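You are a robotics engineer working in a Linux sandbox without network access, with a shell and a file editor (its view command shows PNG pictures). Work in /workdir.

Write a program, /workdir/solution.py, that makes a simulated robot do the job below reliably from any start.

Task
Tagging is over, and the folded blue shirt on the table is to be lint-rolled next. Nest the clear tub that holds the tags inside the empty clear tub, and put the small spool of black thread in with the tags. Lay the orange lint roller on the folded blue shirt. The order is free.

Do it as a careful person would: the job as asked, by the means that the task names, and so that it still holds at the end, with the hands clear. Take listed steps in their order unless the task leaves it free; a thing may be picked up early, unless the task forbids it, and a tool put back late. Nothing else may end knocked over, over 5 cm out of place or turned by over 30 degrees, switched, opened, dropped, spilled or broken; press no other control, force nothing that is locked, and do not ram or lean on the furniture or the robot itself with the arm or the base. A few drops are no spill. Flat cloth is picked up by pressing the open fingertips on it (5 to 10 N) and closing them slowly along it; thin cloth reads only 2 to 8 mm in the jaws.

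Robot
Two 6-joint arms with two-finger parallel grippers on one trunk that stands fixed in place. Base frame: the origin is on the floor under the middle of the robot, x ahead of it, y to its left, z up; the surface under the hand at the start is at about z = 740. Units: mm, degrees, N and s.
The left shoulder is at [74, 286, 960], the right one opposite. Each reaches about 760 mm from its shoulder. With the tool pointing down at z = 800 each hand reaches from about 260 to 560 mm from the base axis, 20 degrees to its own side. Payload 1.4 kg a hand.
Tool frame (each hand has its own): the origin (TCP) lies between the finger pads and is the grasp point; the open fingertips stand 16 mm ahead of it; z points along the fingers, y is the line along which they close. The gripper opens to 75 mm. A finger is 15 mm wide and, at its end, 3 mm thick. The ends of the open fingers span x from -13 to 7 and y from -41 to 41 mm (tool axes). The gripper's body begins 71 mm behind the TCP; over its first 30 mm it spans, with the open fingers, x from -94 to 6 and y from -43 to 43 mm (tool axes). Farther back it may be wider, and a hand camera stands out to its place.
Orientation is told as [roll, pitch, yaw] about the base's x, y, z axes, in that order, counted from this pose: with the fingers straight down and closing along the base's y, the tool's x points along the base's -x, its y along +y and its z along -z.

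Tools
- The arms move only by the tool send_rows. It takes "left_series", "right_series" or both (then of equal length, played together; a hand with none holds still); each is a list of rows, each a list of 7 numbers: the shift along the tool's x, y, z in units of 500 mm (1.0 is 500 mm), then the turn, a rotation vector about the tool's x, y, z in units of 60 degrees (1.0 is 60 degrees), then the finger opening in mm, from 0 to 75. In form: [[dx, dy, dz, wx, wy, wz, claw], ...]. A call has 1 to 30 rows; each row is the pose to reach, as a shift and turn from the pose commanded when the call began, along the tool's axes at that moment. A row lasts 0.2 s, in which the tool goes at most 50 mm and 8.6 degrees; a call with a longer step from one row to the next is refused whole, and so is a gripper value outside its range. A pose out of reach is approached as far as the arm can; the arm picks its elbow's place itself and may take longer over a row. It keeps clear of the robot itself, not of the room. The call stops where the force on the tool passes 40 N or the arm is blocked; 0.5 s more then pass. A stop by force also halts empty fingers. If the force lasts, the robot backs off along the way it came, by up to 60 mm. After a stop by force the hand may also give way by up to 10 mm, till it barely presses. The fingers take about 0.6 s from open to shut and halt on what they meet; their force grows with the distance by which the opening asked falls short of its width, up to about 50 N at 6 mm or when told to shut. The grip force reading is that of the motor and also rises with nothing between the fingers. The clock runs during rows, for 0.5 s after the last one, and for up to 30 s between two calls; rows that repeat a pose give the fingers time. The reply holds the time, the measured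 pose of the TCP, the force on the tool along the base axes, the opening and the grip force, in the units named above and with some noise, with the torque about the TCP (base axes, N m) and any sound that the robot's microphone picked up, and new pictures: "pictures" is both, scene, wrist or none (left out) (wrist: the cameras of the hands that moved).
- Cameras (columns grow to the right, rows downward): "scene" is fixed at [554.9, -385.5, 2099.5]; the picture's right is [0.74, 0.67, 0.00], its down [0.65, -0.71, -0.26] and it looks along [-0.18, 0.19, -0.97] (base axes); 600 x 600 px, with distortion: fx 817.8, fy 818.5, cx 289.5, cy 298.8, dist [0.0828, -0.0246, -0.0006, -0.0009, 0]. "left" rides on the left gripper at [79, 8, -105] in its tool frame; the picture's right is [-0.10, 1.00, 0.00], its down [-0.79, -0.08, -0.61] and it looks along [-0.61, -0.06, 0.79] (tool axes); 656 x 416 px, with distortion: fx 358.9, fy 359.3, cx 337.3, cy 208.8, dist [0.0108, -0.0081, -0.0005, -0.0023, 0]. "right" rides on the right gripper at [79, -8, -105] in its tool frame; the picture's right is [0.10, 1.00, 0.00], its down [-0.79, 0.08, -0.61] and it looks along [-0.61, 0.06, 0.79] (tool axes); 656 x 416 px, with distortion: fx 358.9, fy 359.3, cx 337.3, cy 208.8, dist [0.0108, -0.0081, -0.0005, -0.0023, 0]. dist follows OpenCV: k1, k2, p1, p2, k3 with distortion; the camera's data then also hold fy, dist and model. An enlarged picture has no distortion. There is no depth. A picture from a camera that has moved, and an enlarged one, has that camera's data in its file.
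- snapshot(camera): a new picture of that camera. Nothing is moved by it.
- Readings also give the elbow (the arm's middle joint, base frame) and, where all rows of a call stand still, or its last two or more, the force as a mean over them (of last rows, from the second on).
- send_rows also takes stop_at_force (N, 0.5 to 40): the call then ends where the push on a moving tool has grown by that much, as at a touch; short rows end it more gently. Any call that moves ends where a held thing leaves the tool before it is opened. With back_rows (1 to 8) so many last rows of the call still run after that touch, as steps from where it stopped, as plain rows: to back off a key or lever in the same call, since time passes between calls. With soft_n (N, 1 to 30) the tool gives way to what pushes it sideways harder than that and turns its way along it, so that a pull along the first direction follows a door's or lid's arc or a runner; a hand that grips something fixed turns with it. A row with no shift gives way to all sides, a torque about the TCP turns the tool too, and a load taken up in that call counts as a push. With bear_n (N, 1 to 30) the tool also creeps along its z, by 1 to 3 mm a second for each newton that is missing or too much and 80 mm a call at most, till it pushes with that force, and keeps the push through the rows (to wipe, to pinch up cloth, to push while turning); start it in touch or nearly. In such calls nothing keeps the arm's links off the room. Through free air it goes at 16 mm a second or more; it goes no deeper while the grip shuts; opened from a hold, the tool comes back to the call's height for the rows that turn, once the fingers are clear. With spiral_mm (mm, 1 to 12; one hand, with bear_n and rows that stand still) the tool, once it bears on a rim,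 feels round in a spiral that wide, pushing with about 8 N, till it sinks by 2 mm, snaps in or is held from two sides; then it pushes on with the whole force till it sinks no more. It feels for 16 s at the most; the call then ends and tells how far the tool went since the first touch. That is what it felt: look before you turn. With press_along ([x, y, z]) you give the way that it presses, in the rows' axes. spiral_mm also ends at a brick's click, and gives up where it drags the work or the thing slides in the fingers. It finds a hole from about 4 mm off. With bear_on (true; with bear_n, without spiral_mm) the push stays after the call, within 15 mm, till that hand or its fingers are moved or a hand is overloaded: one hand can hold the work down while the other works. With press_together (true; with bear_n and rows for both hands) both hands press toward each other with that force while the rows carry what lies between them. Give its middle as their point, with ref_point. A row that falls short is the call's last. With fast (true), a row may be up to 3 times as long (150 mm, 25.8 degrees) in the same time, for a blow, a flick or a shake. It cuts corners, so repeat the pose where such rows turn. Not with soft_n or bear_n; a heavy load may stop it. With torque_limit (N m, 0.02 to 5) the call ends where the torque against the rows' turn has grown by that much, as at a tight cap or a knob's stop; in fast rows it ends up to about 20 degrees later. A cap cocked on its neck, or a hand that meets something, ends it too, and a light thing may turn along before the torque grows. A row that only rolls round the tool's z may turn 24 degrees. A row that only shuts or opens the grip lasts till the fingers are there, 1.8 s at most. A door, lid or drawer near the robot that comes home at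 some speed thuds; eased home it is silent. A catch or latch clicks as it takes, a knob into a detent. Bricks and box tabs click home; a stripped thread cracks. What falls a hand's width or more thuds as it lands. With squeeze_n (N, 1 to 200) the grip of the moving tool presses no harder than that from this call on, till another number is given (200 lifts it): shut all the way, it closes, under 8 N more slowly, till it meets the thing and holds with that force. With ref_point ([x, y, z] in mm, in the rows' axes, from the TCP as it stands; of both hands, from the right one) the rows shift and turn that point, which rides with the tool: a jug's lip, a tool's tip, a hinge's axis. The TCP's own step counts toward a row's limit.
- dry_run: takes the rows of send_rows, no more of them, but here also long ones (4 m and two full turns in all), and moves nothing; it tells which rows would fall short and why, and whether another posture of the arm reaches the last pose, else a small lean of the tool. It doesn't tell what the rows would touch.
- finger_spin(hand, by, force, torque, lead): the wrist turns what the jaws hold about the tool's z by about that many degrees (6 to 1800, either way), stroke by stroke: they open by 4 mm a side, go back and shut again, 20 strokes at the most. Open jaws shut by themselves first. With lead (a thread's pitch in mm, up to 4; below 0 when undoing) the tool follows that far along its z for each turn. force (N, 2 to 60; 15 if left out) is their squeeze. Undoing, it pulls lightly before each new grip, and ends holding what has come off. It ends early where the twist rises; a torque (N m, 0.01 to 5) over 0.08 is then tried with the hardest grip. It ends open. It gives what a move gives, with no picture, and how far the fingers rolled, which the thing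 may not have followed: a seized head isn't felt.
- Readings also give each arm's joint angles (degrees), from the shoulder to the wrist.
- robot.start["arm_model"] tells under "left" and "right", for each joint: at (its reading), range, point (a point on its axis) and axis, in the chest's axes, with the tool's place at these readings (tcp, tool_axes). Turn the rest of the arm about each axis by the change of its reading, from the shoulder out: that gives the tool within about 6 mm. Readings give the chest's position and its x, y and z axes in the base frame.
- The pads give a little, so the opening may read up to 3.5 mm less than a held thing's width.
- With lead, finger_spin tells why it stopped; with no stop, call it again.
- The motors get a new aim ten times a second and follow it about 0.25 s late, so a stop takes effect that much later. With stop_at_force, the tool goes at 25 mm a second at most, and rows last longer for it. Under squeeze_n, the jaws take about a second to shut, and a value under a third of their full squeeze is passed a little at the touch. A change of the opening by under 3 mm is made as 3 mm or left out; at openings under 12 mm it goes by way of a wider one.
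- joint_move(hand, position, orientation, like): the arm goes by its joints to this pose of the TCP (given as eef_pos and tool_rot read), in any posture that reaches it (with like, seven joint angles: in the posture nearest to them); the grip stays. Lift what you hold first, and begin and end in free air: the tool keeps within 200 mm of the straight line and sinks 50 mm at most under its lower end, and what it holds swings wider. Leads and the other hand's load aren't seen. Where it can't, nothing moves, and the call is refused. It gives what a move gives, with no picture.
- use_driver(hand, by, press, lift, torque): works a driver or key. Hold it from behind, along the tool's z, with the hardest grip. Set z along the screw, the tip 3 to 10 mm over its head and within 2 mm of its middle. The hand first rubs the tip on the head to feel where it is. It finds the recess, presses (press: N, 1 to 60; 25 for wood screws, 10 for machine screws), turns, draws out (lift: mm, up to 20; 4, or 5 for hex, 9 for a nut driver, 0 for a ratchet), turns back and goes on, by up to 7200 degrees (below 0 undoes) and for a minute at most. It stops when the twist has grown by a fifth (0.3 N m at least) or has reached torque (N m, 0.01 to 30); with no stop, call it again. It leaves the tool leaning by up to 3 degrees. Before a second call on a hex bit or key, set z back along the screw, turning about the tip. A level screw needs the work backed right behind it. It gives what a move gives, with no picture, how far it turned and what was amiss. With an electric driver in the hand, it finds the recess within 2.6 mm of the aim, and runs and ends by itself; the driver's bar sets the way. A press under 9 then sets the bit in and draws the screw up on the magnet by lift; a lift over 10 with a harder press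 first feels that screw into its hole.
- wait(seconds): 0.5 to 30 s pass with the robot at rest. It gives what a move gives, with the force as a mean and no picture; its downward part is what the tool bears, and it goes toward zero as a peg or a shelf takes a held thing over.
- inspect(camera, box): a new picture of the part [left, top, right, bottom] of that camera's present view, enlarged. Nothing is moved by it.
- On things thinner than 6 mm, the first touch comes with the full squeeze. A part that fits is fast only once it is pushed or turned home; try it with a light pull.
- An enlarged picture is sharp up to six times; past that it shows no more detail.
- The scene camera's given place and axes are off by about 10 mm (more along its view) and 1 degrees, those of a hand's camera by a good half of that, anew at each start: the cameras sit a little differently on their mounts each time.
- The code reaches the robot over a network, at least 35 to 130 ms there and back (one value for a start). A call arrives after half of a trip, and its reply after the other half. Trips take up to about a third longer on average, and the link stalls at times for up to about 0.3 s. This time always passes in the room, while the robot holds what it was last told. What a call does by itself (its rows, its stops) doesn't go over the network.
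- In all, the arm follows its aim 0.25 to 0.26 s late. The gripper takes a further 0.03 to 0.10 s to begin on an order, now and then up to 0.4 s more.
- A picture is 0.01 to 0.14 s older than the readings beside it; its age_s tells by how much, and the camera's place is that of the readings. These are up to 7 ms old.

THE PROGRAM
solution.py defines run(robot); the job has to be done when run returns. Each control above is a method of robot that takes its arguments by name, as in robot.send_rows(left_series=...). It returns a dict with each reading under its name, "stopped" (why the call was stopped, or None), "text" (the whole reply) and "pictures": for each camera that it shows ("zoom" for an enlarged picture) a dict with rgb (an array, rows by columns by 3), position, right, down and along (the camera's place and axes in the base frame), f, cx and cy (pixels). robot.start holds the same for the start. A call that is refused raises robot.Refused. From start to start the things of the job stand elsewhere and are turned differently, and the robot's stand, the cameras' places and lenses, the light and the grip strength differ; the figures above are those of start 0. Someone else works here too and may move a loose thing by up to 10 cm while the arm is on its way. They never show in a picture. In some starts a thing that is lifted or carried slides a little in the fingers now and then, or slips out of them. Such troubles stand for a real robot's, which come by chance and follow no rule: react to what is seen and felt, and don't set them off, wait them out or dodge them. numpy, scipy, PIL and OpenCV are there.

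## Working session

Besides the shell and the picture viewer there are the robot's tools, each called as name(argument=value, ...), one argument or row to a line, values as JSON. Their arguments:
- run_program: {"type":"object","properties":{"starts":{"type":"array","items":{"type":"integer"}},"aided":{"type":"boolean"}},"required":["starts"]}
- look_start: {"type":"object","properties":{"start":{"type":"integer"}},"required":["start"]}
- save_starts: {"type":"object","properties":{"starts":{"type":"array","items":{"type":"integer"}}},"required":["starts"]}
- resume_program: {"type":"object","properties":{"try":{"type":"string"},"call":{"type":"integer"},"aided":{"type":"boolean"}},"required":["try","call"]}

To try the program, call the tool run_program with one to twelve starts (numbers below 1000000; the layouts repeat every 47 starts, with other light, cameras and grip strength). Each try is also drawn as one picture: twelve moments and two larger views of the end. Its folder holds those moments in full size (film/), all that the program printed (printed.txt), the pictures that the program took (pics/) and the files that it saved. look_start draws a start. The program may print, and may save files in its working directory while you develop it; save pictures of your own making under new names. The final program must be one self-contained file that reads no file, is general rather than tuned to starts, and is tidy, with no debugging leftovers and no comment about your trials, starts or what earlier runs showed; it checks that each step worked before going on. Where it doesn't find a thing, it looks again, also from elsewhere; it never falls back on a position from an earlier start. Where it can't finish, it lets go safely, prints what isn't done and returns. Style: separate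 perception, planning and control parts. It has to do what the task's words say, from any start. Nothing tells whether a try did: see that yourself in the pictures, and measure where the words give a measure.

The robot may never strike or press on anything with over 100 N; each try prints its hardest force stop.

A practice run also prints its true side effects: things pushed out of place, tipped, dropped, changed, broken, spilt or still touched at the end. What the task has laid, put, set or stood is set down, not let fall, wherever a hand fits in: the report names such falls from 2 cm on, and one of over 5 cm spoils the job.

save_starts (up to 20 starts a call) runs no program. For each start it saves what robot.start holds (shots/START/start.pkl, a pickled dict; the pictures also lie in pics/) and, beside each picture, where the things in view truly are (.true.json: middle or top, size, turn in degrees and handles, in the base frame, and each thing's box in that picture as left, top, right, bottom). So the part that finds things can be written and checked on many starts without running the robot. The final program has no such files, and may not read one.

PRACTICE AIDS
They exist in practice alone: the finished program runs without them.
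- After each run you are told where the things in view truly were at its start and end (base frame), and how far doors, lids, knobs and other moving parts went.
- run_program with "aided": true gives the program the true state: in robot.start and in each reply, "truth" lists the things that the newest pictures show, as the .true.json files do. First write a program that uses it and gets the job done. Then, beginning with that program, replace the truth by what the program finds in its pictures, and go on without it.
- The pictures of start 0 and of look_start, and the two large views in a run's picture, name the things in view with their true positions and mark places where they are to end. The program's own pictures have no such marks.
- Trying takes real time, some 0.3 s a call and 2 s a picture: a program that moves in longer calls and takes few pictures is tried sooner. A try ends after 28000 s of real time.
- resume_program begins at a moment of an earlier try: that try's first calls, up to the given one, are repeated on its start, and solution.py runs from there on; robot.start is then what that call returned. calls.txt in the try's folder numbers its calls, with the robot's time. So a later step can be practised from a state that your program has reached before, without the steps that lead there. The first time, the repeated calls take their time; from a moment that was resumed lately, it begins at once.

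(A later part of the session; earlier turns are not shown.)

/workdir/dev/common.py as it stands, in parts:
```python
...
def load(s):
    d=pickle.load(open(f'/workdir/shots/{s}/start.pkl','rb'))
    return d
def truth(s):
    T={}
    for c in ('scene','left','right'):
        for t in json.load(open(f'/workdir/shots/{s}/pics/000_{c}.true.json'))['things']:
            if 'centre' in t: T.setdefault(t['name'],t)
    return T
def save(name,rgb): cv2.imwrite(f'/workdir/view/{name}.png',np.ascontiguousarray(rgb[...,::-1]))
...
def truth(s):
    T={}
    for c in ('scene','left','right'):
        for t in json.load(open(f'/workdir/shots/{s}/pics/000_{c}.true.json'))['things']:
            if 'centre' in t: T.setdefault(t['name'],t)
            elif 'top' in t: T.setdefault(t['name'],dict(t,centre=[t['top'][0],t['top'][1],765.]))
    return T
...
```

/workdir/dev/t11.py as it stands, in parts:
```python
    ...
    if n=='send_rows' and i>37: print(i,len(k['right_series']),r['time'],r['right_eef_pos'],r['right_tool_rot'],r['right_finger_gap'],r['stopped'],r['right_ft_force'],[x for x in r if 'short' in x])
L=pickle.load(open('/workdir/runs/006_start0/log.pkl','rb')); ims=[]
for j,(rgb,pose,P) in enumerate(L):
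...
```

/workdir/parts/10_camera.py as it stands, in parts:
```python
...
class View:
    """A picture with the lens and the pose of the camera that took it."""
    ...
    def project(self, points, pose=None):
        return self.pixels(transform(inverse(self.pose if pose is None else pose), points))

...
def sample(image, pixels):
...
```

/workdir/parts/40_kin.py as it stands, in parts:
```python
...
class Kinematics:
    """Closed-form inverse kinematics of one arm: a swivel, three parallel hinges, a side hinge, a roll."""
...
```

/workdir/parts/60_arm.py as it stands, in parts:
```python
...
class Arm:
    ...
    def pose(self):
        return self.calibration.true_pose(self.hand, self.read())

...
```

```bash
cd /workdir && cat parts/40_kin.py parts/60_arm.py dev/exp.py dev/common.py dev/lib.py solution.py
```

```text
# ======================================================================================
# Planning: the arms
# ======================================================================================

class Kinematics:
    """Closed-form inverse kinematics of one arm: a swivel, three parallel hinges, a side hinge, a roll."""

    JOINTS = [0, 1, 3, 4, 5, 6]

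    def __init__(self, start, hand):
        model = start["arm_model"][hand]
        chest = make_pose(np.array(start["chest axes"], float).T, start["chest position"])
        points = transform(chest, model["point"])[self.JOINTS]
        axes = unit(np.array(model["axis"], float)[self.JOINTS] @ chest[:3, :3].T)
        tool = chest @ make_pose(np.array(model["tool_axes"], float).T, model["tcp"])
        self.limits = rad(np.array(model["range"], float)[self.JOINTS])
        self.base = points[0, :2]
        self.shoulder = np.array([np.linalg.norm(points[1, :2] - self.base), points[1, 2]])
        self.upper_arm = np.linalg.norm(points[2] - points[1])
        self.forearm = np.linalg.norm(points[3] - points[2])
        wrist = points[5] + axes[5] * ((points[4] - points[5]) @ axes[5])
        self.wrist_link = np.linalg.norm(wrist - points[3])
        self.wrist_in_tool = transform(inverse(tool), wrist)
        outward = unit(np.append(points[3, :2] - self.base, 0.0))
        across = np.cross(UP, outward)
        side_axis = unit(np.cross(across, tool[:3, 2]))
        own_axes = np.array([UP, across, across, across, -side_axis, tool[:3, 2]])
        self.signs = np.sign(np.sum(own_axes * axes, axis=1))
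        angles = self._angles(tool[None])[0][0]
        self.zero = wrap(rad(np.array(model["at"], float)[self.JOINTS]) - self.signs * angles)

    def _angles(self, poses):
        tool_y, tool_z = poses[:, :3, 1], poses[:, :3, 2]
        wrist = poses[:, :3, :3] @ self.wrist_in_tool + poses[:, :3, 3]
        offset = wrist[:, :2] - self.base
        swivel = np.arctan2(offset[:, 1], offset[:, 0])
        outward = np.stack([np.cos(swivel), np.sin(swivel), 0 * swivel], axis=1)
        across = np.cross(UP, outward)
        link_pitch = np.arctan2(-tool_z[:, 2], np.sum(tool_z * outward, axis=1))
        out = np.linalg.norm(offset, axis=1) - self.wrist_link * np.cos(link_pitch) - self.shoulder[0]
        up = wrist[:, 2] + self.wrist_link * np.sin(link_pitch) - self.shoulder[1]
        span = np.hypot(out, up)
        a, b = self.upper_arm, self.forearm
        bend = np.arccos(np.clip((span ** 2 - a * a - b * b) / (2 * a * b), -1.0, 1.0))
        lift = np.arctan2(-up, out) - np.arctan2(b * np.sin(bend), a + b * np.cos(bend))
        side = np.arcsin(np.clip(np.sum(tool_z * across, axis=1), -1.0, 1.0))
        side_axis = unit(np.cross(across, tool_z))
        unrolled_y = np.cross(tool_z, side_axis)
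        roll = np.arctan2(-np.sum(tool_y * side_axis, axis=1), np.sum(tool_y * unrolled_y, axis=1))
        angles = np.stack([swivel, lift, bend, link_pitch - lift - bend, side, roll], axis=1)
        return angles, a + b - span

    def solve(self, poses):
        """Joint angles for tool poses, and how much farther the arm could stretch at each."""
        angles, spare = self._angles(np.asarray(poses).reshape(-1, 4, 4))
        middle = self.limits.mean(axis=1)
        return wrap(self.signs * angles + self.zero - middle) + middle, spare

    def margin(self, poses):
        """Room left to the nearest limit, in mm of stretch or degrees of a joint; below zero is out of reach."""
        joints, spare = self.solve(poses)
        room = np.minimum(joints - self.limits[:, 0], self.limits[:, 1] - joints)
        return np.minimum(np.degrees(room.min(axis=1)), spare)

    def readings(self, pose):
        return np.insert(np.degrees(self.solve(pose)[0][0]), 2, 0.0).tolist()

    def jacobian(self, pose):
        """Shift and turn of the tool, in base axes, for a turn of each joint."""
        swivel, lift, bend = self._angles(pose[None])[0][0][:3]
        outward = np.array([np.cos(swivel), np.sin(swivel), 0.0])
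        across, wrist = np.cross(UP, outward), transform(pose, self.wrist_in_tool)
        shoulder = np.append(self.base, self.shoulder[1]) + self.shoulder[0] * outward
        elbow = shoulder + self.upper_arm * (np.cos(lift) * outward - np.sin(lift) * UP)
        hinge = elbow + self.forearm * (np.cos(lift + bend) * outward - np.sin(lift + bend) * UP)
        axes = self.signs[:, None] * [UP, across, across, across, unit(np.cross(pose[:3, 2], across)), pose[:3, 2]]
        points = np.array([np.append(self.base, 0.0), shoulder, elbow, hinge, wrist, wrist])
        return np.hstack([np.cross(axes, pose[:3, 3] - points), axes]).T


def step_between(start, end):
    return np.concatenate([end[:3, 3] - start[:3, 3], turn_vector(end[:3, :3] @ start[:3, :3].T)])


class Calibration:
    """How the tool's true pose on the table map differs from its reading.

    The difference is a small shift, turn and scale of the map plus an offset of each joint, both learnt from
    the located pictures, plus whatever the newest picture of that hand leaves unexplained.
    """

    MIDDLE = np.array([450.0, 0.0, TABLE_Z])
    SPREAD = np.concatenate([[30.0, 30.0, 2.0], rad([0.3, 0.3, 1.0]), [0.005], rad([1.5] * 12)])
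    NOISE = np.concatenate([[1.5] * 3, rad([0.3] * 3)])

    def __init__(self, kinematics):
        self.kinematics = kinematics
        self.normal, self.moment = np.diag(self.SPREAD ** -2.0), np.zeros(len(self.SPREAD))
        self.values = np.zeros(len(self.SPREAD))
        self.newest = {}

    def _slopes(self, hand, read):
        slopes, arm = np.zeros((6, len(self.SPREAD))), read[:3, 3] - self.MIDDLE
        slopes[:, :6] = np.eye(6)
        slopes[:3, 3:6] = np.cross(np.eye(3), arm).T
        slopes[:3, 6] = arm
        first = 7 + 6 * HANDS.index(hand)
        slopes[:, first:first + 6] = self.kinematics[hand].jacobian(read)
        return slopes

    def learn(self, hand, read, true):
        slopes = self._slopes(hand, read) / self.NOISE[:, None]
        self.normal += slopes.T @ slopes
        self.moment += slopes.T @ (step_between(read, true) / self.NOISE)
        self.values = np.linalg.solve(self.normal, self.moment)
        self.newest[hand] = (read, true)

    def _error(self, hand, read):
        error = self._slopes(hand, read) @ self.values
        if hand in self.newest:
            then, true = self.newest[hand]
            distance, angle = gap_between(then, read)
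            left_over = step_between(then, true) - self._slopes(hand, then) @ self.values
            error = error + left_over * np.exp(-(distance / 300.0) ** 2 - (angle / rad(70)) ** 2)
        return error

    def true_pose(self, hand, read):
        return stepped(read, self._error(hand, read))

    def read_pose(self, hand, true):
        read = self.in_base(true)
        for _ in range(3):
            read = stepped(true, -self._error(hand, read))
        return read

    def in_base(self, poses):
        """Poses on the map as poses in the robot's base frame."""
        rotation = turn(self.values[3:6])
        return inverse(make_pose(rotation, self.values[:3] + self.MIDDLE - rotation @ self.MIDDLE)) @ poses


# ======================================================================================
# Control: one arm with its gripper and camera
# ======================================================================================

class Arm:
    """Moves the tool to true poses on the table map, and takes located pictures."""

    USUAL_LAG = rad([0.2, 0.5, 0.4, 0.25, 0.3, 0.25])
    MOST_LAG = rad(2.5)

    def __init__(self, robot, hand, calibration):
        self.robot, self.hand, self.calibration = robot, hand, calibration
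        self.kinematics = calibration.kinematics[hand]
        self.reply = robot.start
        self.commanded = self.read()
        self.opening = WIDE_OPEN
        self.lag = np.array([-self.USUAL_LAG, self.USUAL_LAG])     # of each joint, turning down and up
        self.told_mount = inverse(View(robot.start["pictures"][hand]).read_pose) @ self.read()
        self.mount_shifts, self.cast = [], None

    def read(self):
        return read_tool_pose(self.reply, self.hand)

    def pose(self):
        return self.calibration.true_pose(self.hand, self.read())

    def gap(self):
        return self.reply[self.hand + "_finger_gap"]

    def mount(self):
        """The tool's pose in the camera's axes."""
        return shifted(self.told_mount, np.median(self.mount_shifts, axis=0) if self.mount_shifts else 0.0)

    def swing_to(self, pose):
        """Goes by the joints, for free air only; tells if the robot found a way."""
        read = self.calibration.read_pose(self.hand, pose)
        angles = Rotation.from_matrix(read[:3, :3] @ FINGERS_DOWN).as_euler("xyz", degrees=True)
        try:
            self.reply = self.robot.joint_move(hand=self.hand, position=read[:3, 3].tolist(),
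                                               orientation=angles.tolist(), like=self.kinematics.readings(read))
        except self.robot.Refused:
            return False
        self.commanded = self.read() if self.reply["stopped"] else read
        return not self.reply["stopped"]

    def _send(self, commands, **options):
        for first in range(0, len(commands), 30):
            rows = []
            for command in commands[first:first + 30]:
                relative = inverse(self.commanded) @ command
                rows.append([*(relative[:3, 3] / 500.0), *(turn_vector(relative[:3, :3]) / rad(60)), self.opening])
            self.reply = self.robot.send_rows(**{self.hand + "_series": np.array(rows).tolist()}, **options)
            if self.reply["stopped"]:
                self.commanded = self.read()
                return False
            self.commanded = command
        return True

    def follow(self, waypoints, step=25.0, **options):
        """Goes along straight legs at `step` mm a row, leading each joint by what its friction holds it back."""
        path = [self.read()]
        for waypoint in waypoints:
            start, end = path[-1], self.calibration.read_pose(self.hand, waypoint)
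            distance, angle = gap_between(start, end)
            count = int(np.ceil(max(distance / step, angle / rad(0.2 * step), 1e-3)))
            path += [blend(start, end, (k + 1) / count) for k in range(count)]
        joints = self.kinematics.solve(path)[0]
        ways = np.clip(np.diff(joints, axis=0) / rad(0.08), -1.0, 1.0)
        leads = self.lag.mean(axis=0) + ways * (self.lag[1] - self.lag[0]) / 2
        commands = [self.commanded]
        for pose, lead in zip(path[1:], leads):
            command = stepped(pose, self.kinematics.jacobian(pose) @ lead)
            distance, angle = gap_between(commands[-1], command)
            count = int(np.ceil(max(distance / 48.0, angle / rad(8.2), 1e-3)))
            commands += [blend(commands[-1], command, (k + 1) / count) for k in range(count)]
        if not self._send(commands[1:] + commands[-1:], **options):
            return False
        behind = np.clip(joints[-1] + leads[-1] - self.kinematics.solve(self.read())[0][0], -self.MOST_LAG, self.MOST_LAG)
        self.lag[0] = np.where(ways[-1] <= -1.0, behind, np.minimum(self.lag[0], behind))
        self.lag[1] = np.where(ways[-1] >= 1.0, behind, np.maximum(self.lag[1], behind))
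        return True

    def move_to(self, pose, step=25.0, within=1.0, tries=4):
        """Goes straight to the pose and corrects what is left over."""
        for _ in range(tries):
            if not self.follow([pose], step):
                return False
            distance, angle = gap_between(self.pose(), pose)
            if distance < within and angle < rad(0.6 * within):
                break
        return True

    def set_fingers(self, opening, **options):
        self.opening = opening
        return self._send([self.commanded], **options)

    def look(self, table, hidden=()):
        """A picture from the hand with its true pose; `hidden` holds bodies that cover the table in it."""
        view = View(self.robot.snapshot(camera=self.hand)["pictures"][self.hand])
        view.pose = self.pose() @ inverse(self.mount())
        if self.gap() > WIDE_OPEN - 0.5 and len(self.mount_shifts) < 5:
            fit = find_open_fingers(view, view.pose @ self.told_mount)
            if fit.share > 0.75:
                self.mount_shifts.append((inverse(view.pose) @ fit.pose)[:3, 3] - self.told_mount[:3, 3])
                view.pose = self.pose() @ inverse(self.mount())
        block_fingers(view, view.pose @ self.mount(), self.gap())
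        view.balanced(colour_cast(view) if self.cast is None else self.cast)
        view.located = table.locate(view, self.cast is not None, hidden)
        if view.located and self.mount_shifts:
            self.calibration.learn(self.hand, self.read(), view.pose @ self.mount())
            if self.cast is None:
                self.cast = np.median(np.log(view.rgb[::8, ::8] + 8.0) - view.log_rgb[::8, ::8], axis=(0, 1))
        return view

import sys; sys.path.insert(0,'/workdir/dev')
from lib import *
from common import as_dict
import pickle
np.set_printoptions(precision=1,suppress=True,linewidth=200)
def down(yaw,lean=0.,lean_dir=0.):
    return turn(lean*np.array([np.sin(lean_dir),-np.cos(lean_dir),0]))@turn([0,0,yaw])@FINGERS_DOWN
def setup(robot):
    st=robot.start; K={h:Kinematics(st,h) for h in HANDS}; C=Calibration(K); A={h:Arm(robot,h,C) for h in HANDS}
    for h,s in (('left',1),('right',-1)): A[h].swing_to(make_pose(down(s*rad(70)),[160,s*570,990]))
    v=stitch([robot.inspect(camera='scene',box=[j*195,i*195,j*195+210,i*195+210])['pictures']['zoom'] for i in range(3) for j in range(3)])
    v.balanced(colour_cast(v)); g=Grid([50,-800],[950,750],2.0)
    F=[f for f in Tub.search(v,g) if f.share>.55]; v.pose=raised(v.pose,TABLE_Z-np.mean([f.pose[2,3] for f in F]))
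    F=sorted([Tub.fit(v,levelled(raised(f.pose,0)),9,ON_TABLE) for f in F],key=lambda f:-Tub.dark_share(v,f.pose))
    return A,C,TableMap(v),v,g,F[0].pose,F[1].pose
def desc(P): return f'{P[:3,3]} rot {np.degrees(turn_vector(P[:3,:3]))}'
def tr(r,n):
    t=as_dict(r.get('truth',[])).get(n,{}); return {k:t.get(k) for k in ('centre','yaw','tilt','foot_top_z')}
class Rec:
    """logs all calls and replies"""
    def __init__(s,r): s.r=r; s.start=r.start; s.Refused=r.Refused; s.calls=[]
    def __getattr__(s,n):
        def f(**k):
            try: out=getattr(s.r,n)(**k)
            except s.Refused as e:
                s.calls.append((n,k,'refused:'+str(e))); raise
            s.calls.append((n,k,out)); return out
        return f
    def dump(s): pickle.dump((s.start,s.calls),open('rec.pkl','wb'))
import pickle, json, numpy as np, cv2, glob, os
def load(s):
    d=pickle.load(open(f'/workdir/shots/{s}/start.pkl','rb'))
    return d
def truth(s):
    T={}
    for c in ('scene','left','right'):
        for t in json.load(open(f'/workdir/shots/{s}/pics/000_{c}.true.json'))['things']:
            if 'centre' in t: T.setdefault(t['name'],t)
    return T
def save(name,rgb): cv2.imwrite(f'/workdir/view/{name}.png',np.ascontiguousarray(rgb[...,::-1]))
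def grid(ims,n):
    ims=list(ims)
    while len(ims)%n: ims.append(np.zeros_like(ims[0]))
    return np.vstack([np.hstack(ims[i:i+n]) for i in range(0,len(ims),n)])
def truth(s):
    T={}
    for c in ('scene','left','right'):
        for t in json.load(open(f'/workdir/shots/{s}/pics/000_{c}.true.json'))['things']:
            if 'centre' in t: T.setdefault(t['name'],t)
            elif 'top' in t: T.setdefault(t['name'],dict(t,centre=[t['top'][0],t['top'][1],765.]))
    return T
def as_dict(things):
    T={}
    for t in things:
        if 'centre' in t: T[t['name']]=t
    for t in things:
        if 'top' in t: T.setdefault(t['name'],dict(t,centre=[t['top'][0],t['top'][1],765.]))
    return T
import glob
for _f in sorted(glob.glob('/workdir/parts/*.py')):
    exec(compile(open(_f).read(),_f,'exec'))
import sys; sys.path.insert(0,'/workdir/dev')
from exp import *
import time
def run(robot):
    robot=Rec(robot)
    try: go(robot)
    finally: robot.dump()
def go(robot):
    t0=time.time(); A,C,M,v,g,tag,low=setup(robot)
    a=A['right']; log=[]; K=a.kinematics
    sp=max(Spool.search(v,g),key=lambda f:f.share).pose; ro=max(Roller.search(v,g),key=lambda f:f.share).pose; sh=Shirt.search(v,g)
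    # side view of the roller
    a.swing_to(make_pose(down(0.3),[430,-200,930])); w=a.look(M); print(w.agreement,a.mount_shifts)
    P=make_pose(down(rad(10),rad(30),rad(10)),transform(ro,[110,85,70])); a.move_to(P); w=a.look(M,[transform(ro,Roller.body()),transform(tag,Tub.body())]); print(w.agreement); log.append((w.rgb,w.pose,ro))
    a.move_to(raised(P,70),within=5)
    # joint behaviour
    P=make_pose(down(0.2),[420,-250,840]); a.move_to(P,within=5); base=a.commanded.copy(); t1=time.time()
    for d,n in (((0,0,-20),2),((0,0,-22),1),((0,0,-24),1),((0,0,-26),1),((0,0,-28),1),((0,0,-26),1),((0,0,-24),1),((0,0,-22),1),((0,0,-20),1),((0,0,-18),1),((0,0,-16),1),((0,0,-14),1),((0,0,20),2),((0,0,-20),10),((0,0,20),10),((20,20,20),2),((-20,-20,20),2),((-20,-20,20),6)):
        T=shifted(base,d); a._send([blend(a.commanded,T,(k+1)/n) for k in range(n)])
        print(d,n,step_between(T,a.read())[:3],np.degrees(K.solve(T)[0]-K.solve(a.read())[0])[0].round(2).tolist(),a.reply['right_ft_force'])
    print('real',time.time()-t1)
    # roller
    best=None
    for flip in (1,-1):
        for tilt in (0,10,20):
          for sg in (1,-1):
            G=make_pose(turn([sg*rad(tilt),0,0]),Roller.on_axis(104.,0.))@make_pose(np.diag([flip,-flip,-1.]),[0,0,3])
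            m=min(K.margin(ro@G)[0],K.margin(raised(ro@G,40))[0],12)-tilt*.1
            if best is None or m>best[0]: best=(m,G,flip,tilt*sg)
    G=best[1]; print(best[0],best[2:])
    back=make_pose(np.eye(3),[0,0,-55])
    a.move_to(ro@G@back,within=3); w=a.look(M,[transform(ro,Roller.body())]); f=Roller.fit(w,ro,freedom=ON_TABLE); print(w.agreement,desc(inverse(ro)@f.pose),f.share,f.in_view); log.append((w.rgb,w.pose,ro))
    a.set_fingers(50.); a.move_to(ro@G,14,within=3); print('err',step_between(a.pose(),ro@G)[:3])
    a.set_fingers(0.,squeeze_n=200); print('gap',a.gap(),a.reply['right_grip_force']); w=a.look(M); log.append((w.rgb,w.pose,ro))
    a.follow([raised(ro@G,40)],14); r=robot.snapshot(camera='scene'); print(a.gap(),tr(r,'lint roller'),a.reply['right_ft_force'])
    a.reply=robot.wait(seconds=4); r=robot.snapshot(camera='scene'); print(a.gap(),tr(r,'lint roller'))
    c=sh.middle(); cands=[flat_pose(c[0],c[1],y,Shirt.TOP)@flat_pose(-85,0,0,0) for y in rad(np.arange(0,360,15))]
    to=max(cands,key=lambda p:min(K.margin(p@G)[0],15)-np.degrees(gap_between(p,ro)[1])*.05)
    a.move_to(raised(to@G,40),within=3); w=a.look(M); log.append((w.rgb,w.pose,to)); r=robot.snapshot(camera='scene'); print(w.agreement,a.gap(),tr(r,'lint roller'))
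    a.move_to(to@G,14,within=3); r=robot.snapshot(camera='scene'); print(a.gap(),tr(r,'lint roller'),a.reply['right_ft_force'])
    a.set_fingers(50.); a.follow([to@G@back],14); a.set_fingers(75.); r=robot.snapshot(camera='scene'); print(a.gap(),tr(r,'lint roller'))
    # spool: take it, lay it on its side elsewhere
    S=make_pose(down(0),sp[:3,3]+[-4,0,6]); a.follow([raised(a.pose(),40),raised(S,60)]); w=a.look(M); f=Spool.fit(w,sp); print(w.agreement,desc(inverse(sp)@f.pose),f.share,f.in_view); log.append((w.rgb,w.pose,sp))
    sp=f.pose; S=make_pose(down(0,rad(25),0),sp[:3,3]+[-2,0,4]); a.move_to(S@back,within=3); a.move_to(S,14,within=3); a.set_fingers(0.,squeeze_n=20); print('gap',a.gap(),a.reply['right_grip_force'])
    H=inverse(sp)@S; a.follow([raised(S,40)],14); w=a.look(M); log.append((w.rgb,w.pose,w.pose@a.mount()@inverse(H))); f=Spool.fit(w,log[-1][2],3,FREE); print(desc(inverse(log[-1][2])@f.pose),f.share,f.in_view)
    S2=make_pose(down(0,rad(-25),0),[430,-250,S[2,3]]); a.move_to(raised(S2,40),within=3); a.move_to(S2,14,within=3); a.set_fingers(75.); a.follow([raised(S2,50),make_pose(down(.5),[430,-250,860])]); w=a.look(M); log.append((w.rgb,w.pose,sp))
    a.swing_to(make_pose(down(-rad(70)),[160,-570,990]))
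    for i in range(3):
        for j in range(3): robot.inspect(camera='scene',box=[j*195,i*195,j*195+210,i*195+210])
    pickle.dump(log,open('log.pkl','wb'))
    print('total',time.time()-t0)
```

```bash
cd /workdir && cat > dev/t12.py <<'EOF'
import sys; sys.path.insert(0,'/workdir/dev')
from exp import *
st,calls=pickle.load(open('/workdir/runs/006_start0/rec.pkl','rb'))
print(st['arm_model']['right'])
K=Kinematics(st,'right')
for i,(n,k,o) in enumerate(calls):
    if n in('send_rows',) and i>58:
        rows=k.get('right_series')
        print(i,len(rows),np.round(np.array(rows[-1])*[500,500,500,60,60,60,1],1),o['right_eef_pos'],o['right_tool_rot'],o['right_joint angles'],o['right_ft_force'],o['time'],o['stopped'])
        extra=[l for l in o['text'].split('\n') if not l.startswith(('left_','right_','time','chest'))]
        if extra: print('    ',extra)
EOF
python3 dev/t12.py | cut -c1-420
```

```text
{'at': [5.81, 7.04, 0.0, 96.47, 76.12, 89.65, 5.89], 'range': [[-148.0, 173.0], [-88.0, 118.0], [0.0, 0.0], [2.0, 175.0], [-88.0, 88.0], [2.0, 178.0], [-118.0, 118.0]], 'point': [[60.0, -300.0, -40.9], [79.9, -297.9, 0.0], [79.9, -297.9, 0.0], [112.1, -294.7, 262.0], [363.0, -269.1, 263.1], [402.8, -265.1, 189.3], [363.7, -268.9, 153.8]], 'axis': [[0.0, 0.0, 1.0], [-0.1013, 0.9949, 0.0], [0.0, 0.0, 0.0], [-0.1013, 0.
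59 5 [-10.2  10.2 -67.1  -1.8  -1.6  -0.1  50. ] [393.2, -466.0, 818.2] [12.8, -2.5, -91.5] [-34.3, 25.7, 0.0, 112.6, 29.5, 85.2, 57.4] [0.8, 1.1, -4.8] 71.5 None
     ["right joints allow a turn about the tool's z of: [60.0, -180.0]"]
60 1 [ 0.  0.  0.  0.  0.  0. 75.] [392.7, -466.1, 818.0] [12.8, -2.6, -91.0] [-34.4, 25.7, 0.0, 112.6, 29.5, 85.2, 56.9] [0.4, -0.1, -2.1] 72.4 None
     ["right joints allow a turn about the tool's z of: [60.0, -180.0]"]
62 21 [123.4 -76.9 -27.    6.7   9.3 -90.1  75. ] [316.6, -343.6, 824.0] [-1.0, -2.7, -1.2] [-8.1, 15.0, 0.0, 124.8, 37.3, 90.7, -6.8] [3.4, -1.3, -0.4] 77.3 None
     ["right joints allow a turn about the tool's z of: [130.0, -110.0]"]
64 6 [ 23.2   1.9   7.7  -1.2 -24.3   0.4  75. ] [293.7, -341.9, 816.1] [-0.3, -27.0, -0.5] [-11.7, -8.1, 0.0, 154.5, 6.9, 85.2, -9.9] [4.6, -0.7, -2.1] 79.6 None
     ["right joints allow a turn about the tool's z of: [140.0, -110.0]"]
65 6 [ 2.8 -0.4 59.8  0.7  0.9  0.1 75. ] [294.5, -341.5, 802.1] [-0.3, -25.8, -0.6] [-11.3, -3.7, 0.0, 154.8, 3.3, 85.7, -9.6] [-0.9, -1.1, 1.5] 80.5 None
     ["right hand out of reach, approached as far as the arm can: row 2 (row 2: the arm would meet the robot's body; short by 11.0 mm and 0.0 degrees)", "right joints allow a turn about the tool's z of: [140.0, -110.0]"]
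66 5 [-9.   1.7  5.5  0.5 -1.4  0.3 75. ] [301.2, -339.1, 799.8] [-0.5, -26.9, -0.9] [-10.3, -2.4, 0.0, 154.9, 0.9, 86.3, -8.4] [-2.7, 0.0, 2.2] 82.1 None
     ["right joints allow a turn about the tool's z of: [140.0, -120.0]"]
67 4 [-7.3 -4.9  0.5  0.2 -0.9 -0.1 75. ] [309.5, -343.3, 803.3] [-0.9, -27.8, -0.7] [-10.9, -1.8, 0.0, 153.6, 0.6, 86.1, -9.0] [-2.1, 1.5, 1.6] 83.5 None
     ["right joints allow a turn about the tool's z of: [140.0, -110.0]"]
68 4 [ 3.2  4.2 -0.2 -0.2  0.4  0.1 75. ] [305.2, -340.5, 800.8] [-0.7, -27.6, -0.6] [-10.4, -2.1, 0.0, 154.6, 0.2, 86.1, -8.7] [-0.9, 0.0, 1.9] 84.8 None
     ["right joints allow a turn about the tool's z of: [140.0, -110.0]"]
69 1 [0. 0. 0. 0. 0. 0. 0.] [310.2, -341.3, 803.4] [-0.9, -28.3, -0.8] [-10.3, -2.1, 0.0, 154.0, 0.0, 86.4, -8.3] [-3.1, 0.6, 2.6] 89.0 None
     ["right joints allow a turn about the tool's z of: [140.0, -110.0]"]
70 2 [-13.3  -3.4 -39.5  -0.7   2.2  -0.1   0. ] [298.2, -342.1, 838.8] [-0.1, -25.1, -0.7] [-11.3, -10.0, 0.0, 148.8, 16.5, 85.6, -9.7] [-0.6, 0.7, -2.3] 89.9 None
     ["right joints allow a turn about the tool's z of: [140.0, -110.0]"]
72 11 [-65.5 144.   63.    0.   48.7  -0.    0. ] [391.2, -202.4, 815.9] [0.0, 22.2, -0.6] [12.5, 55.1, 0.0, 69.3, 77.2, 85.1, 12.2] [-6.3, -2.9, 1.3] 93.1 None
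     ["right joints allow a turn about the tool's z of: [100.0, -130.0]"]
73 3 [  1.  -16.7 -10.8   0.7   0.7   0.4   0. ] [394.1, -215.2, 826.4] [-0.5, 23.0, -1.1] [10.9, 55.2, 0.0, 67.0, 80.4, 85.8, 11.0] [-10.7, -1.3, 0.4] 94.2 None
     ["right joints allow a turn about the tool's z of: [110.0, -130.0]"]
74 3 [-0.3  0.3 -0.2 -0.8  0.1 -0.1  0. ] [393.8, -216.3, 826.6] [-0.3, 23.0, -1.1] [10.6, 55.1, 0.0, 67.3, 80.3, 85.7, 10.8] [-7.0, 0.0, 1.4] 95.4 None
     ["right joints allow a turn about the tool's z of: [110.0, -130.0]"]
75 3 [ 0.4  0.3 -0.   0.   0.1 -0.1  0. ] [394.2, -216.0, 826.6] [-0.1, 23.2, -0.8] [10.7, 55.4, 0.0, 66.8, 80.6, 85.6, 10.5] [-4.3, -0.9, 0.6] 96.5 None
     ["right joints allow a turn about the tool's z of: [110.0, -130.0]"]
76 7 [-27.6   2.5  39.7  -0.4  -3.    0.    0. ] [400.5, -214.1, 780.5] [0.2, 21.2, -0.8] [10.7, 59.4, 0.0, 69.2, 72.2, 85.6, 10.8] [-5.1, -1.5, 1.3] 98.5 None
     ["right joints allow a turn about the tool's z of: [110.0, -130.0]"]
77 4 [11.4 -2.6 -2.7  0.5  2.8  0.1  0. ] [393.7, -215.5, 786.6] [-0.2, 22.8, -0.9] [10.8, 58.8, 0.0, 69.7, 73.9, 85.7, 10.8] [-5.2, -1.3, 2.0] 99.9 None
     ["right joints allow a turn about the tool's z of: [110.0, -130.0]"]
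78 4 [ 4.3 -1.1 -0.8  0.1  1.1  0.2  0. ] [389.1, -216.9, 787.6] [-0.5, 24.2, -1.2] [10.6, 59.1, 0.0, 69.7, 75.0, 85.6, 10.8] [-7.8, -0.7, 0.7] 101.2 None
     ["right joints allow a turn about the tool's z of: [110.0, -130.0]"]
79 4 [-0.2  0.4  0.1  0.1 -0.1 -0.1  0. ] [389.5, -217.1, 789.0] [-0.4, 24.0, -1.1] [10.6, 58.8, 0.0, 69.8, 75.0, 85.6, 10.7] [-5.5, -1.0, 1.6] 102.6 None
     ["right joints allow a turn about the tool's z of: [110.0, -130.0]"]
80 1 [ 0.  0.  0.  0.  0.  0. 75.] [389.5, -216.0, 789.0] [-0.4, 24.0, -1.0] [10.8, 58.8, 0.0, 69.8, 75.1, 85.7, 10.7] [0.1, 0.9, 0.8] 104.6 None
     ["right joints allow a turn about the tool's z of: [110.0, -130.0]"]
81 11 [  44.2   -0.9 -101.5    6.3  -25.8  -28.    75. ] [391.2, -217.5, 893.2] [-0.5, -0.8, 26.9] [15.6, 26.1, 0.0, 92.0, 61.0, 90.4, -11.3] [8.2, 2.2, 0.8] 107.4 None
     ["right joints allow a turn about the tool's z of: [130.0, -110.0]"]
```

View /workdir/start0/pics/000_scene.png

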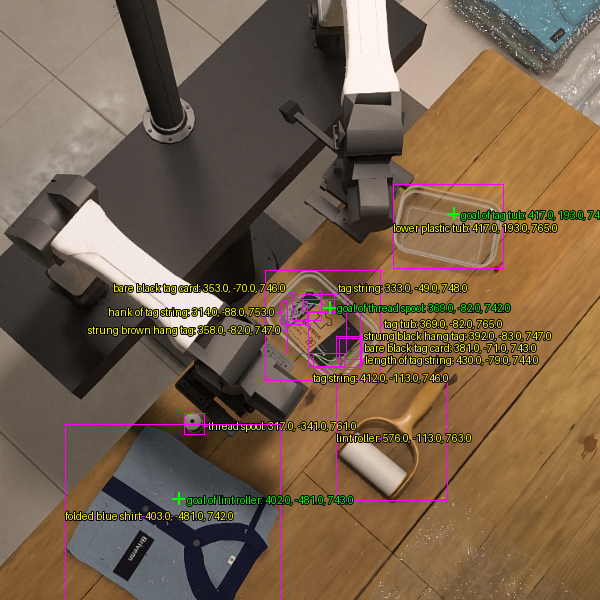

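```bash
cd /workdir && cat > dev/t13.py <<'EOF'
import sys; sys.path.insert(0,'/workdir/dev')
from exp import *
from common import *
import collections
S=collections.defaultdict(list)
for s in range(40):
    for n,t in truth(s).items():
        S[n].append((s,t))
for n,l in S.items():
    sz=np.array([t.get('size',[0,0,0]) for s,t in l],float); c=np.array([t['centre'] for s,t in l],float)
    print(n,len(l),sz.min(0),sz.max(0),c.min(0),c.max(0))
print(json.load(open('/workdir/shots/0/pics/000_scene.true.json')).keys())
st,calls=pickle.load(open('/workdir/runs/006_start0/rec.pkl','rb'))
K=Kinematics(st,'right'); print(K.wrist_in_tool,K.upper_arm,K.forearm,K.wrist_link,K.shoulder)
log=pickle.load(open('/workdir/runs/006_start0/log.pkl','rb'))
v=View(st['pictures']['right']); rgb,v.pose,ro=log[0]
print(transform(inverse(ro),v.pose[:3,3]))
x,z=np.meshgrid(np.arange(-40,210,.25),np.arange(70,-20,-.25))
im=sample(rgb,v.project(transform(ro,np.stack([x,0*x,z],-1)))).copy()
for zz in range(0,60,10): cv2.line(im,(0,int((70-zz)*4)),(1000,int((70-zz)*4)),(0,255,0) if zz==0 else (0,120,255),1)
for xx in range(0,210,20): cv2.line(im,(int((xx+40)*4),0),(int((xx+40)*4),12),(255,0,0),1); cv2.putText(im,str(xx),(int((xx+40)*4)-10,26),0,.4,(255,0,0),1)
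save('a',np.vstack([im,cv2.resize(rgb,(1000,634))]))
EOF
python3 dev/t13.py
```

```text
tag tub 40 [125. 179.  51.] [125. 179.  51.] [ 301. -186.  765.] [545. 348. 765.]Traceback (most recent call last):
  File "/workdir/dev/t13.py", line 10, in <module>
    sz=np.array([t.get('size',[0,0,0]) for s,t in l],float); c=np.array([t['centre'] for s,t in l],float)
ValueError: setting an array element with a sequence. The requested array has an inhomogeneous shape after 1 dimensions. The detected shape was (40,) + inhomogeneous part.
```

View /workdir/view/a.png

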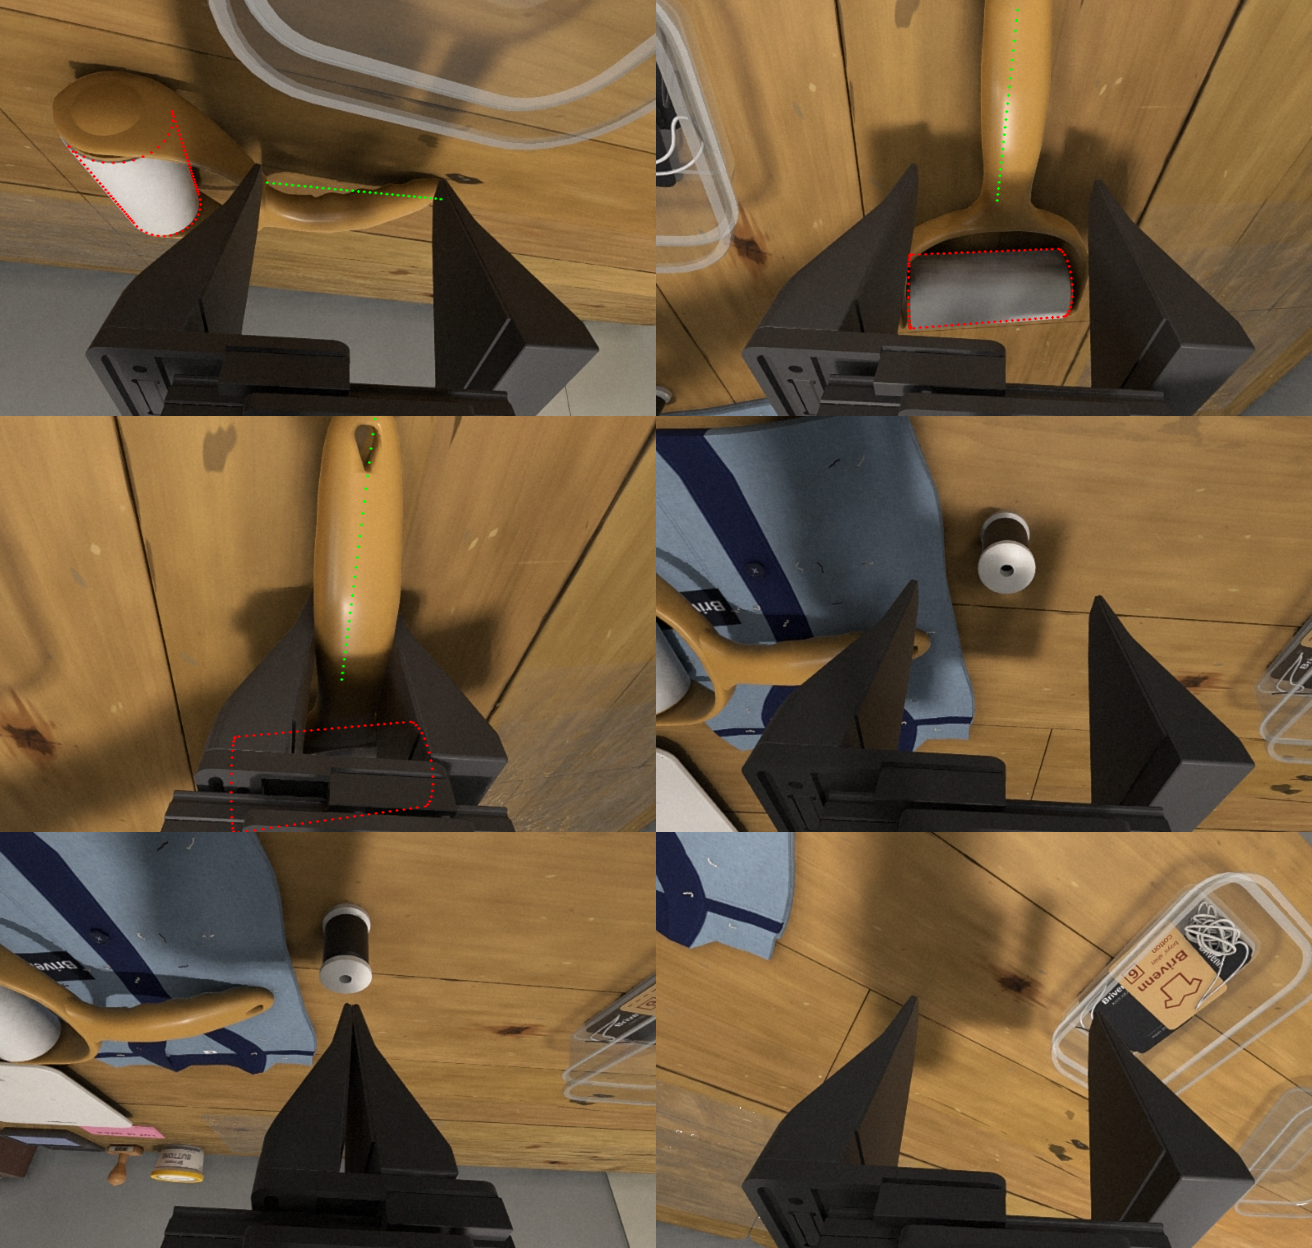

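```bash
cd /workdir && sed -i "s/sz=np.array(\[t.get('size',\[0,0,0\]) for s,t in l\],float)/sz=np.array([(list(t.get('size',[]))+[0,0,0])[:3] for s,t in l],float)/" dev/t13.py && python3 dev/t13.py
```

```text
tag tub 40 [125. 179.  51.] [125. 179.  51.] [ 301. -186.  765.] [545. 348. 765.]
lower plastic tub 40 [ 86. 140.   0.] [125. 179.  51.] [171.  49. 765.] [616. 561. 765.]
thread spool 40 [28. 28. 43.] [28. 28. 43.] [ 257. -395.  761.] [519. 202. 761.]
lint roller 40 [118. 216.  47.] [118. 216.  47.] [ 467. -318.  763.] [716. 467. 763.]
folded blue shirt 40 [0. 0. 0.] [0. 0. 0.] [ 403. -531.  742.] [696.  51. 742.]
tag string 40 [0. 0. 0.] [0. 0. 0.] [ 257. -227.  746.] [506. 340. 748.]
hank of tag string 30 [0. 0. 0.] [0. 0. 0.] [ 246. -239.  753.] [555. 391. 753.]
bare black tag card 40 [55. 90.  1.] [55. 90.  1.] [ 285. -204.  743.] [527. 331. 746.]
strung brown hang tag 39 [55. 90.  1.] [55. 90.  1.] [ 290. -197.  747.] [534. 355. 747.]
strung black hang tag 35 [55. 90.  1.] [55. 90.  1.] [ 291. -181.  747.] [568. 333. 747.]
length of tag string 32 [0. 0. 0.] [0. 0. 0.] [ 263. -189.  744.] [497. 339. 744.]
shirt button 20 [11. 11.  3.] [11. 11.  3.] [ 350. -539.  744.] [ 450. -389.  744.]
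sticky roll 9 [0. 0. 0.] [0. 0. 0.] [ 542. -290.  763.] [602. 401. 763.]
dict_keys(['time_s', 'things'])
[ -43.9   -0.1 -166.3] 263.9906817330551 252.20504067969537 74.0566748171898 [ 20. 960.]
[ 76.1 208.7 123.8]
```

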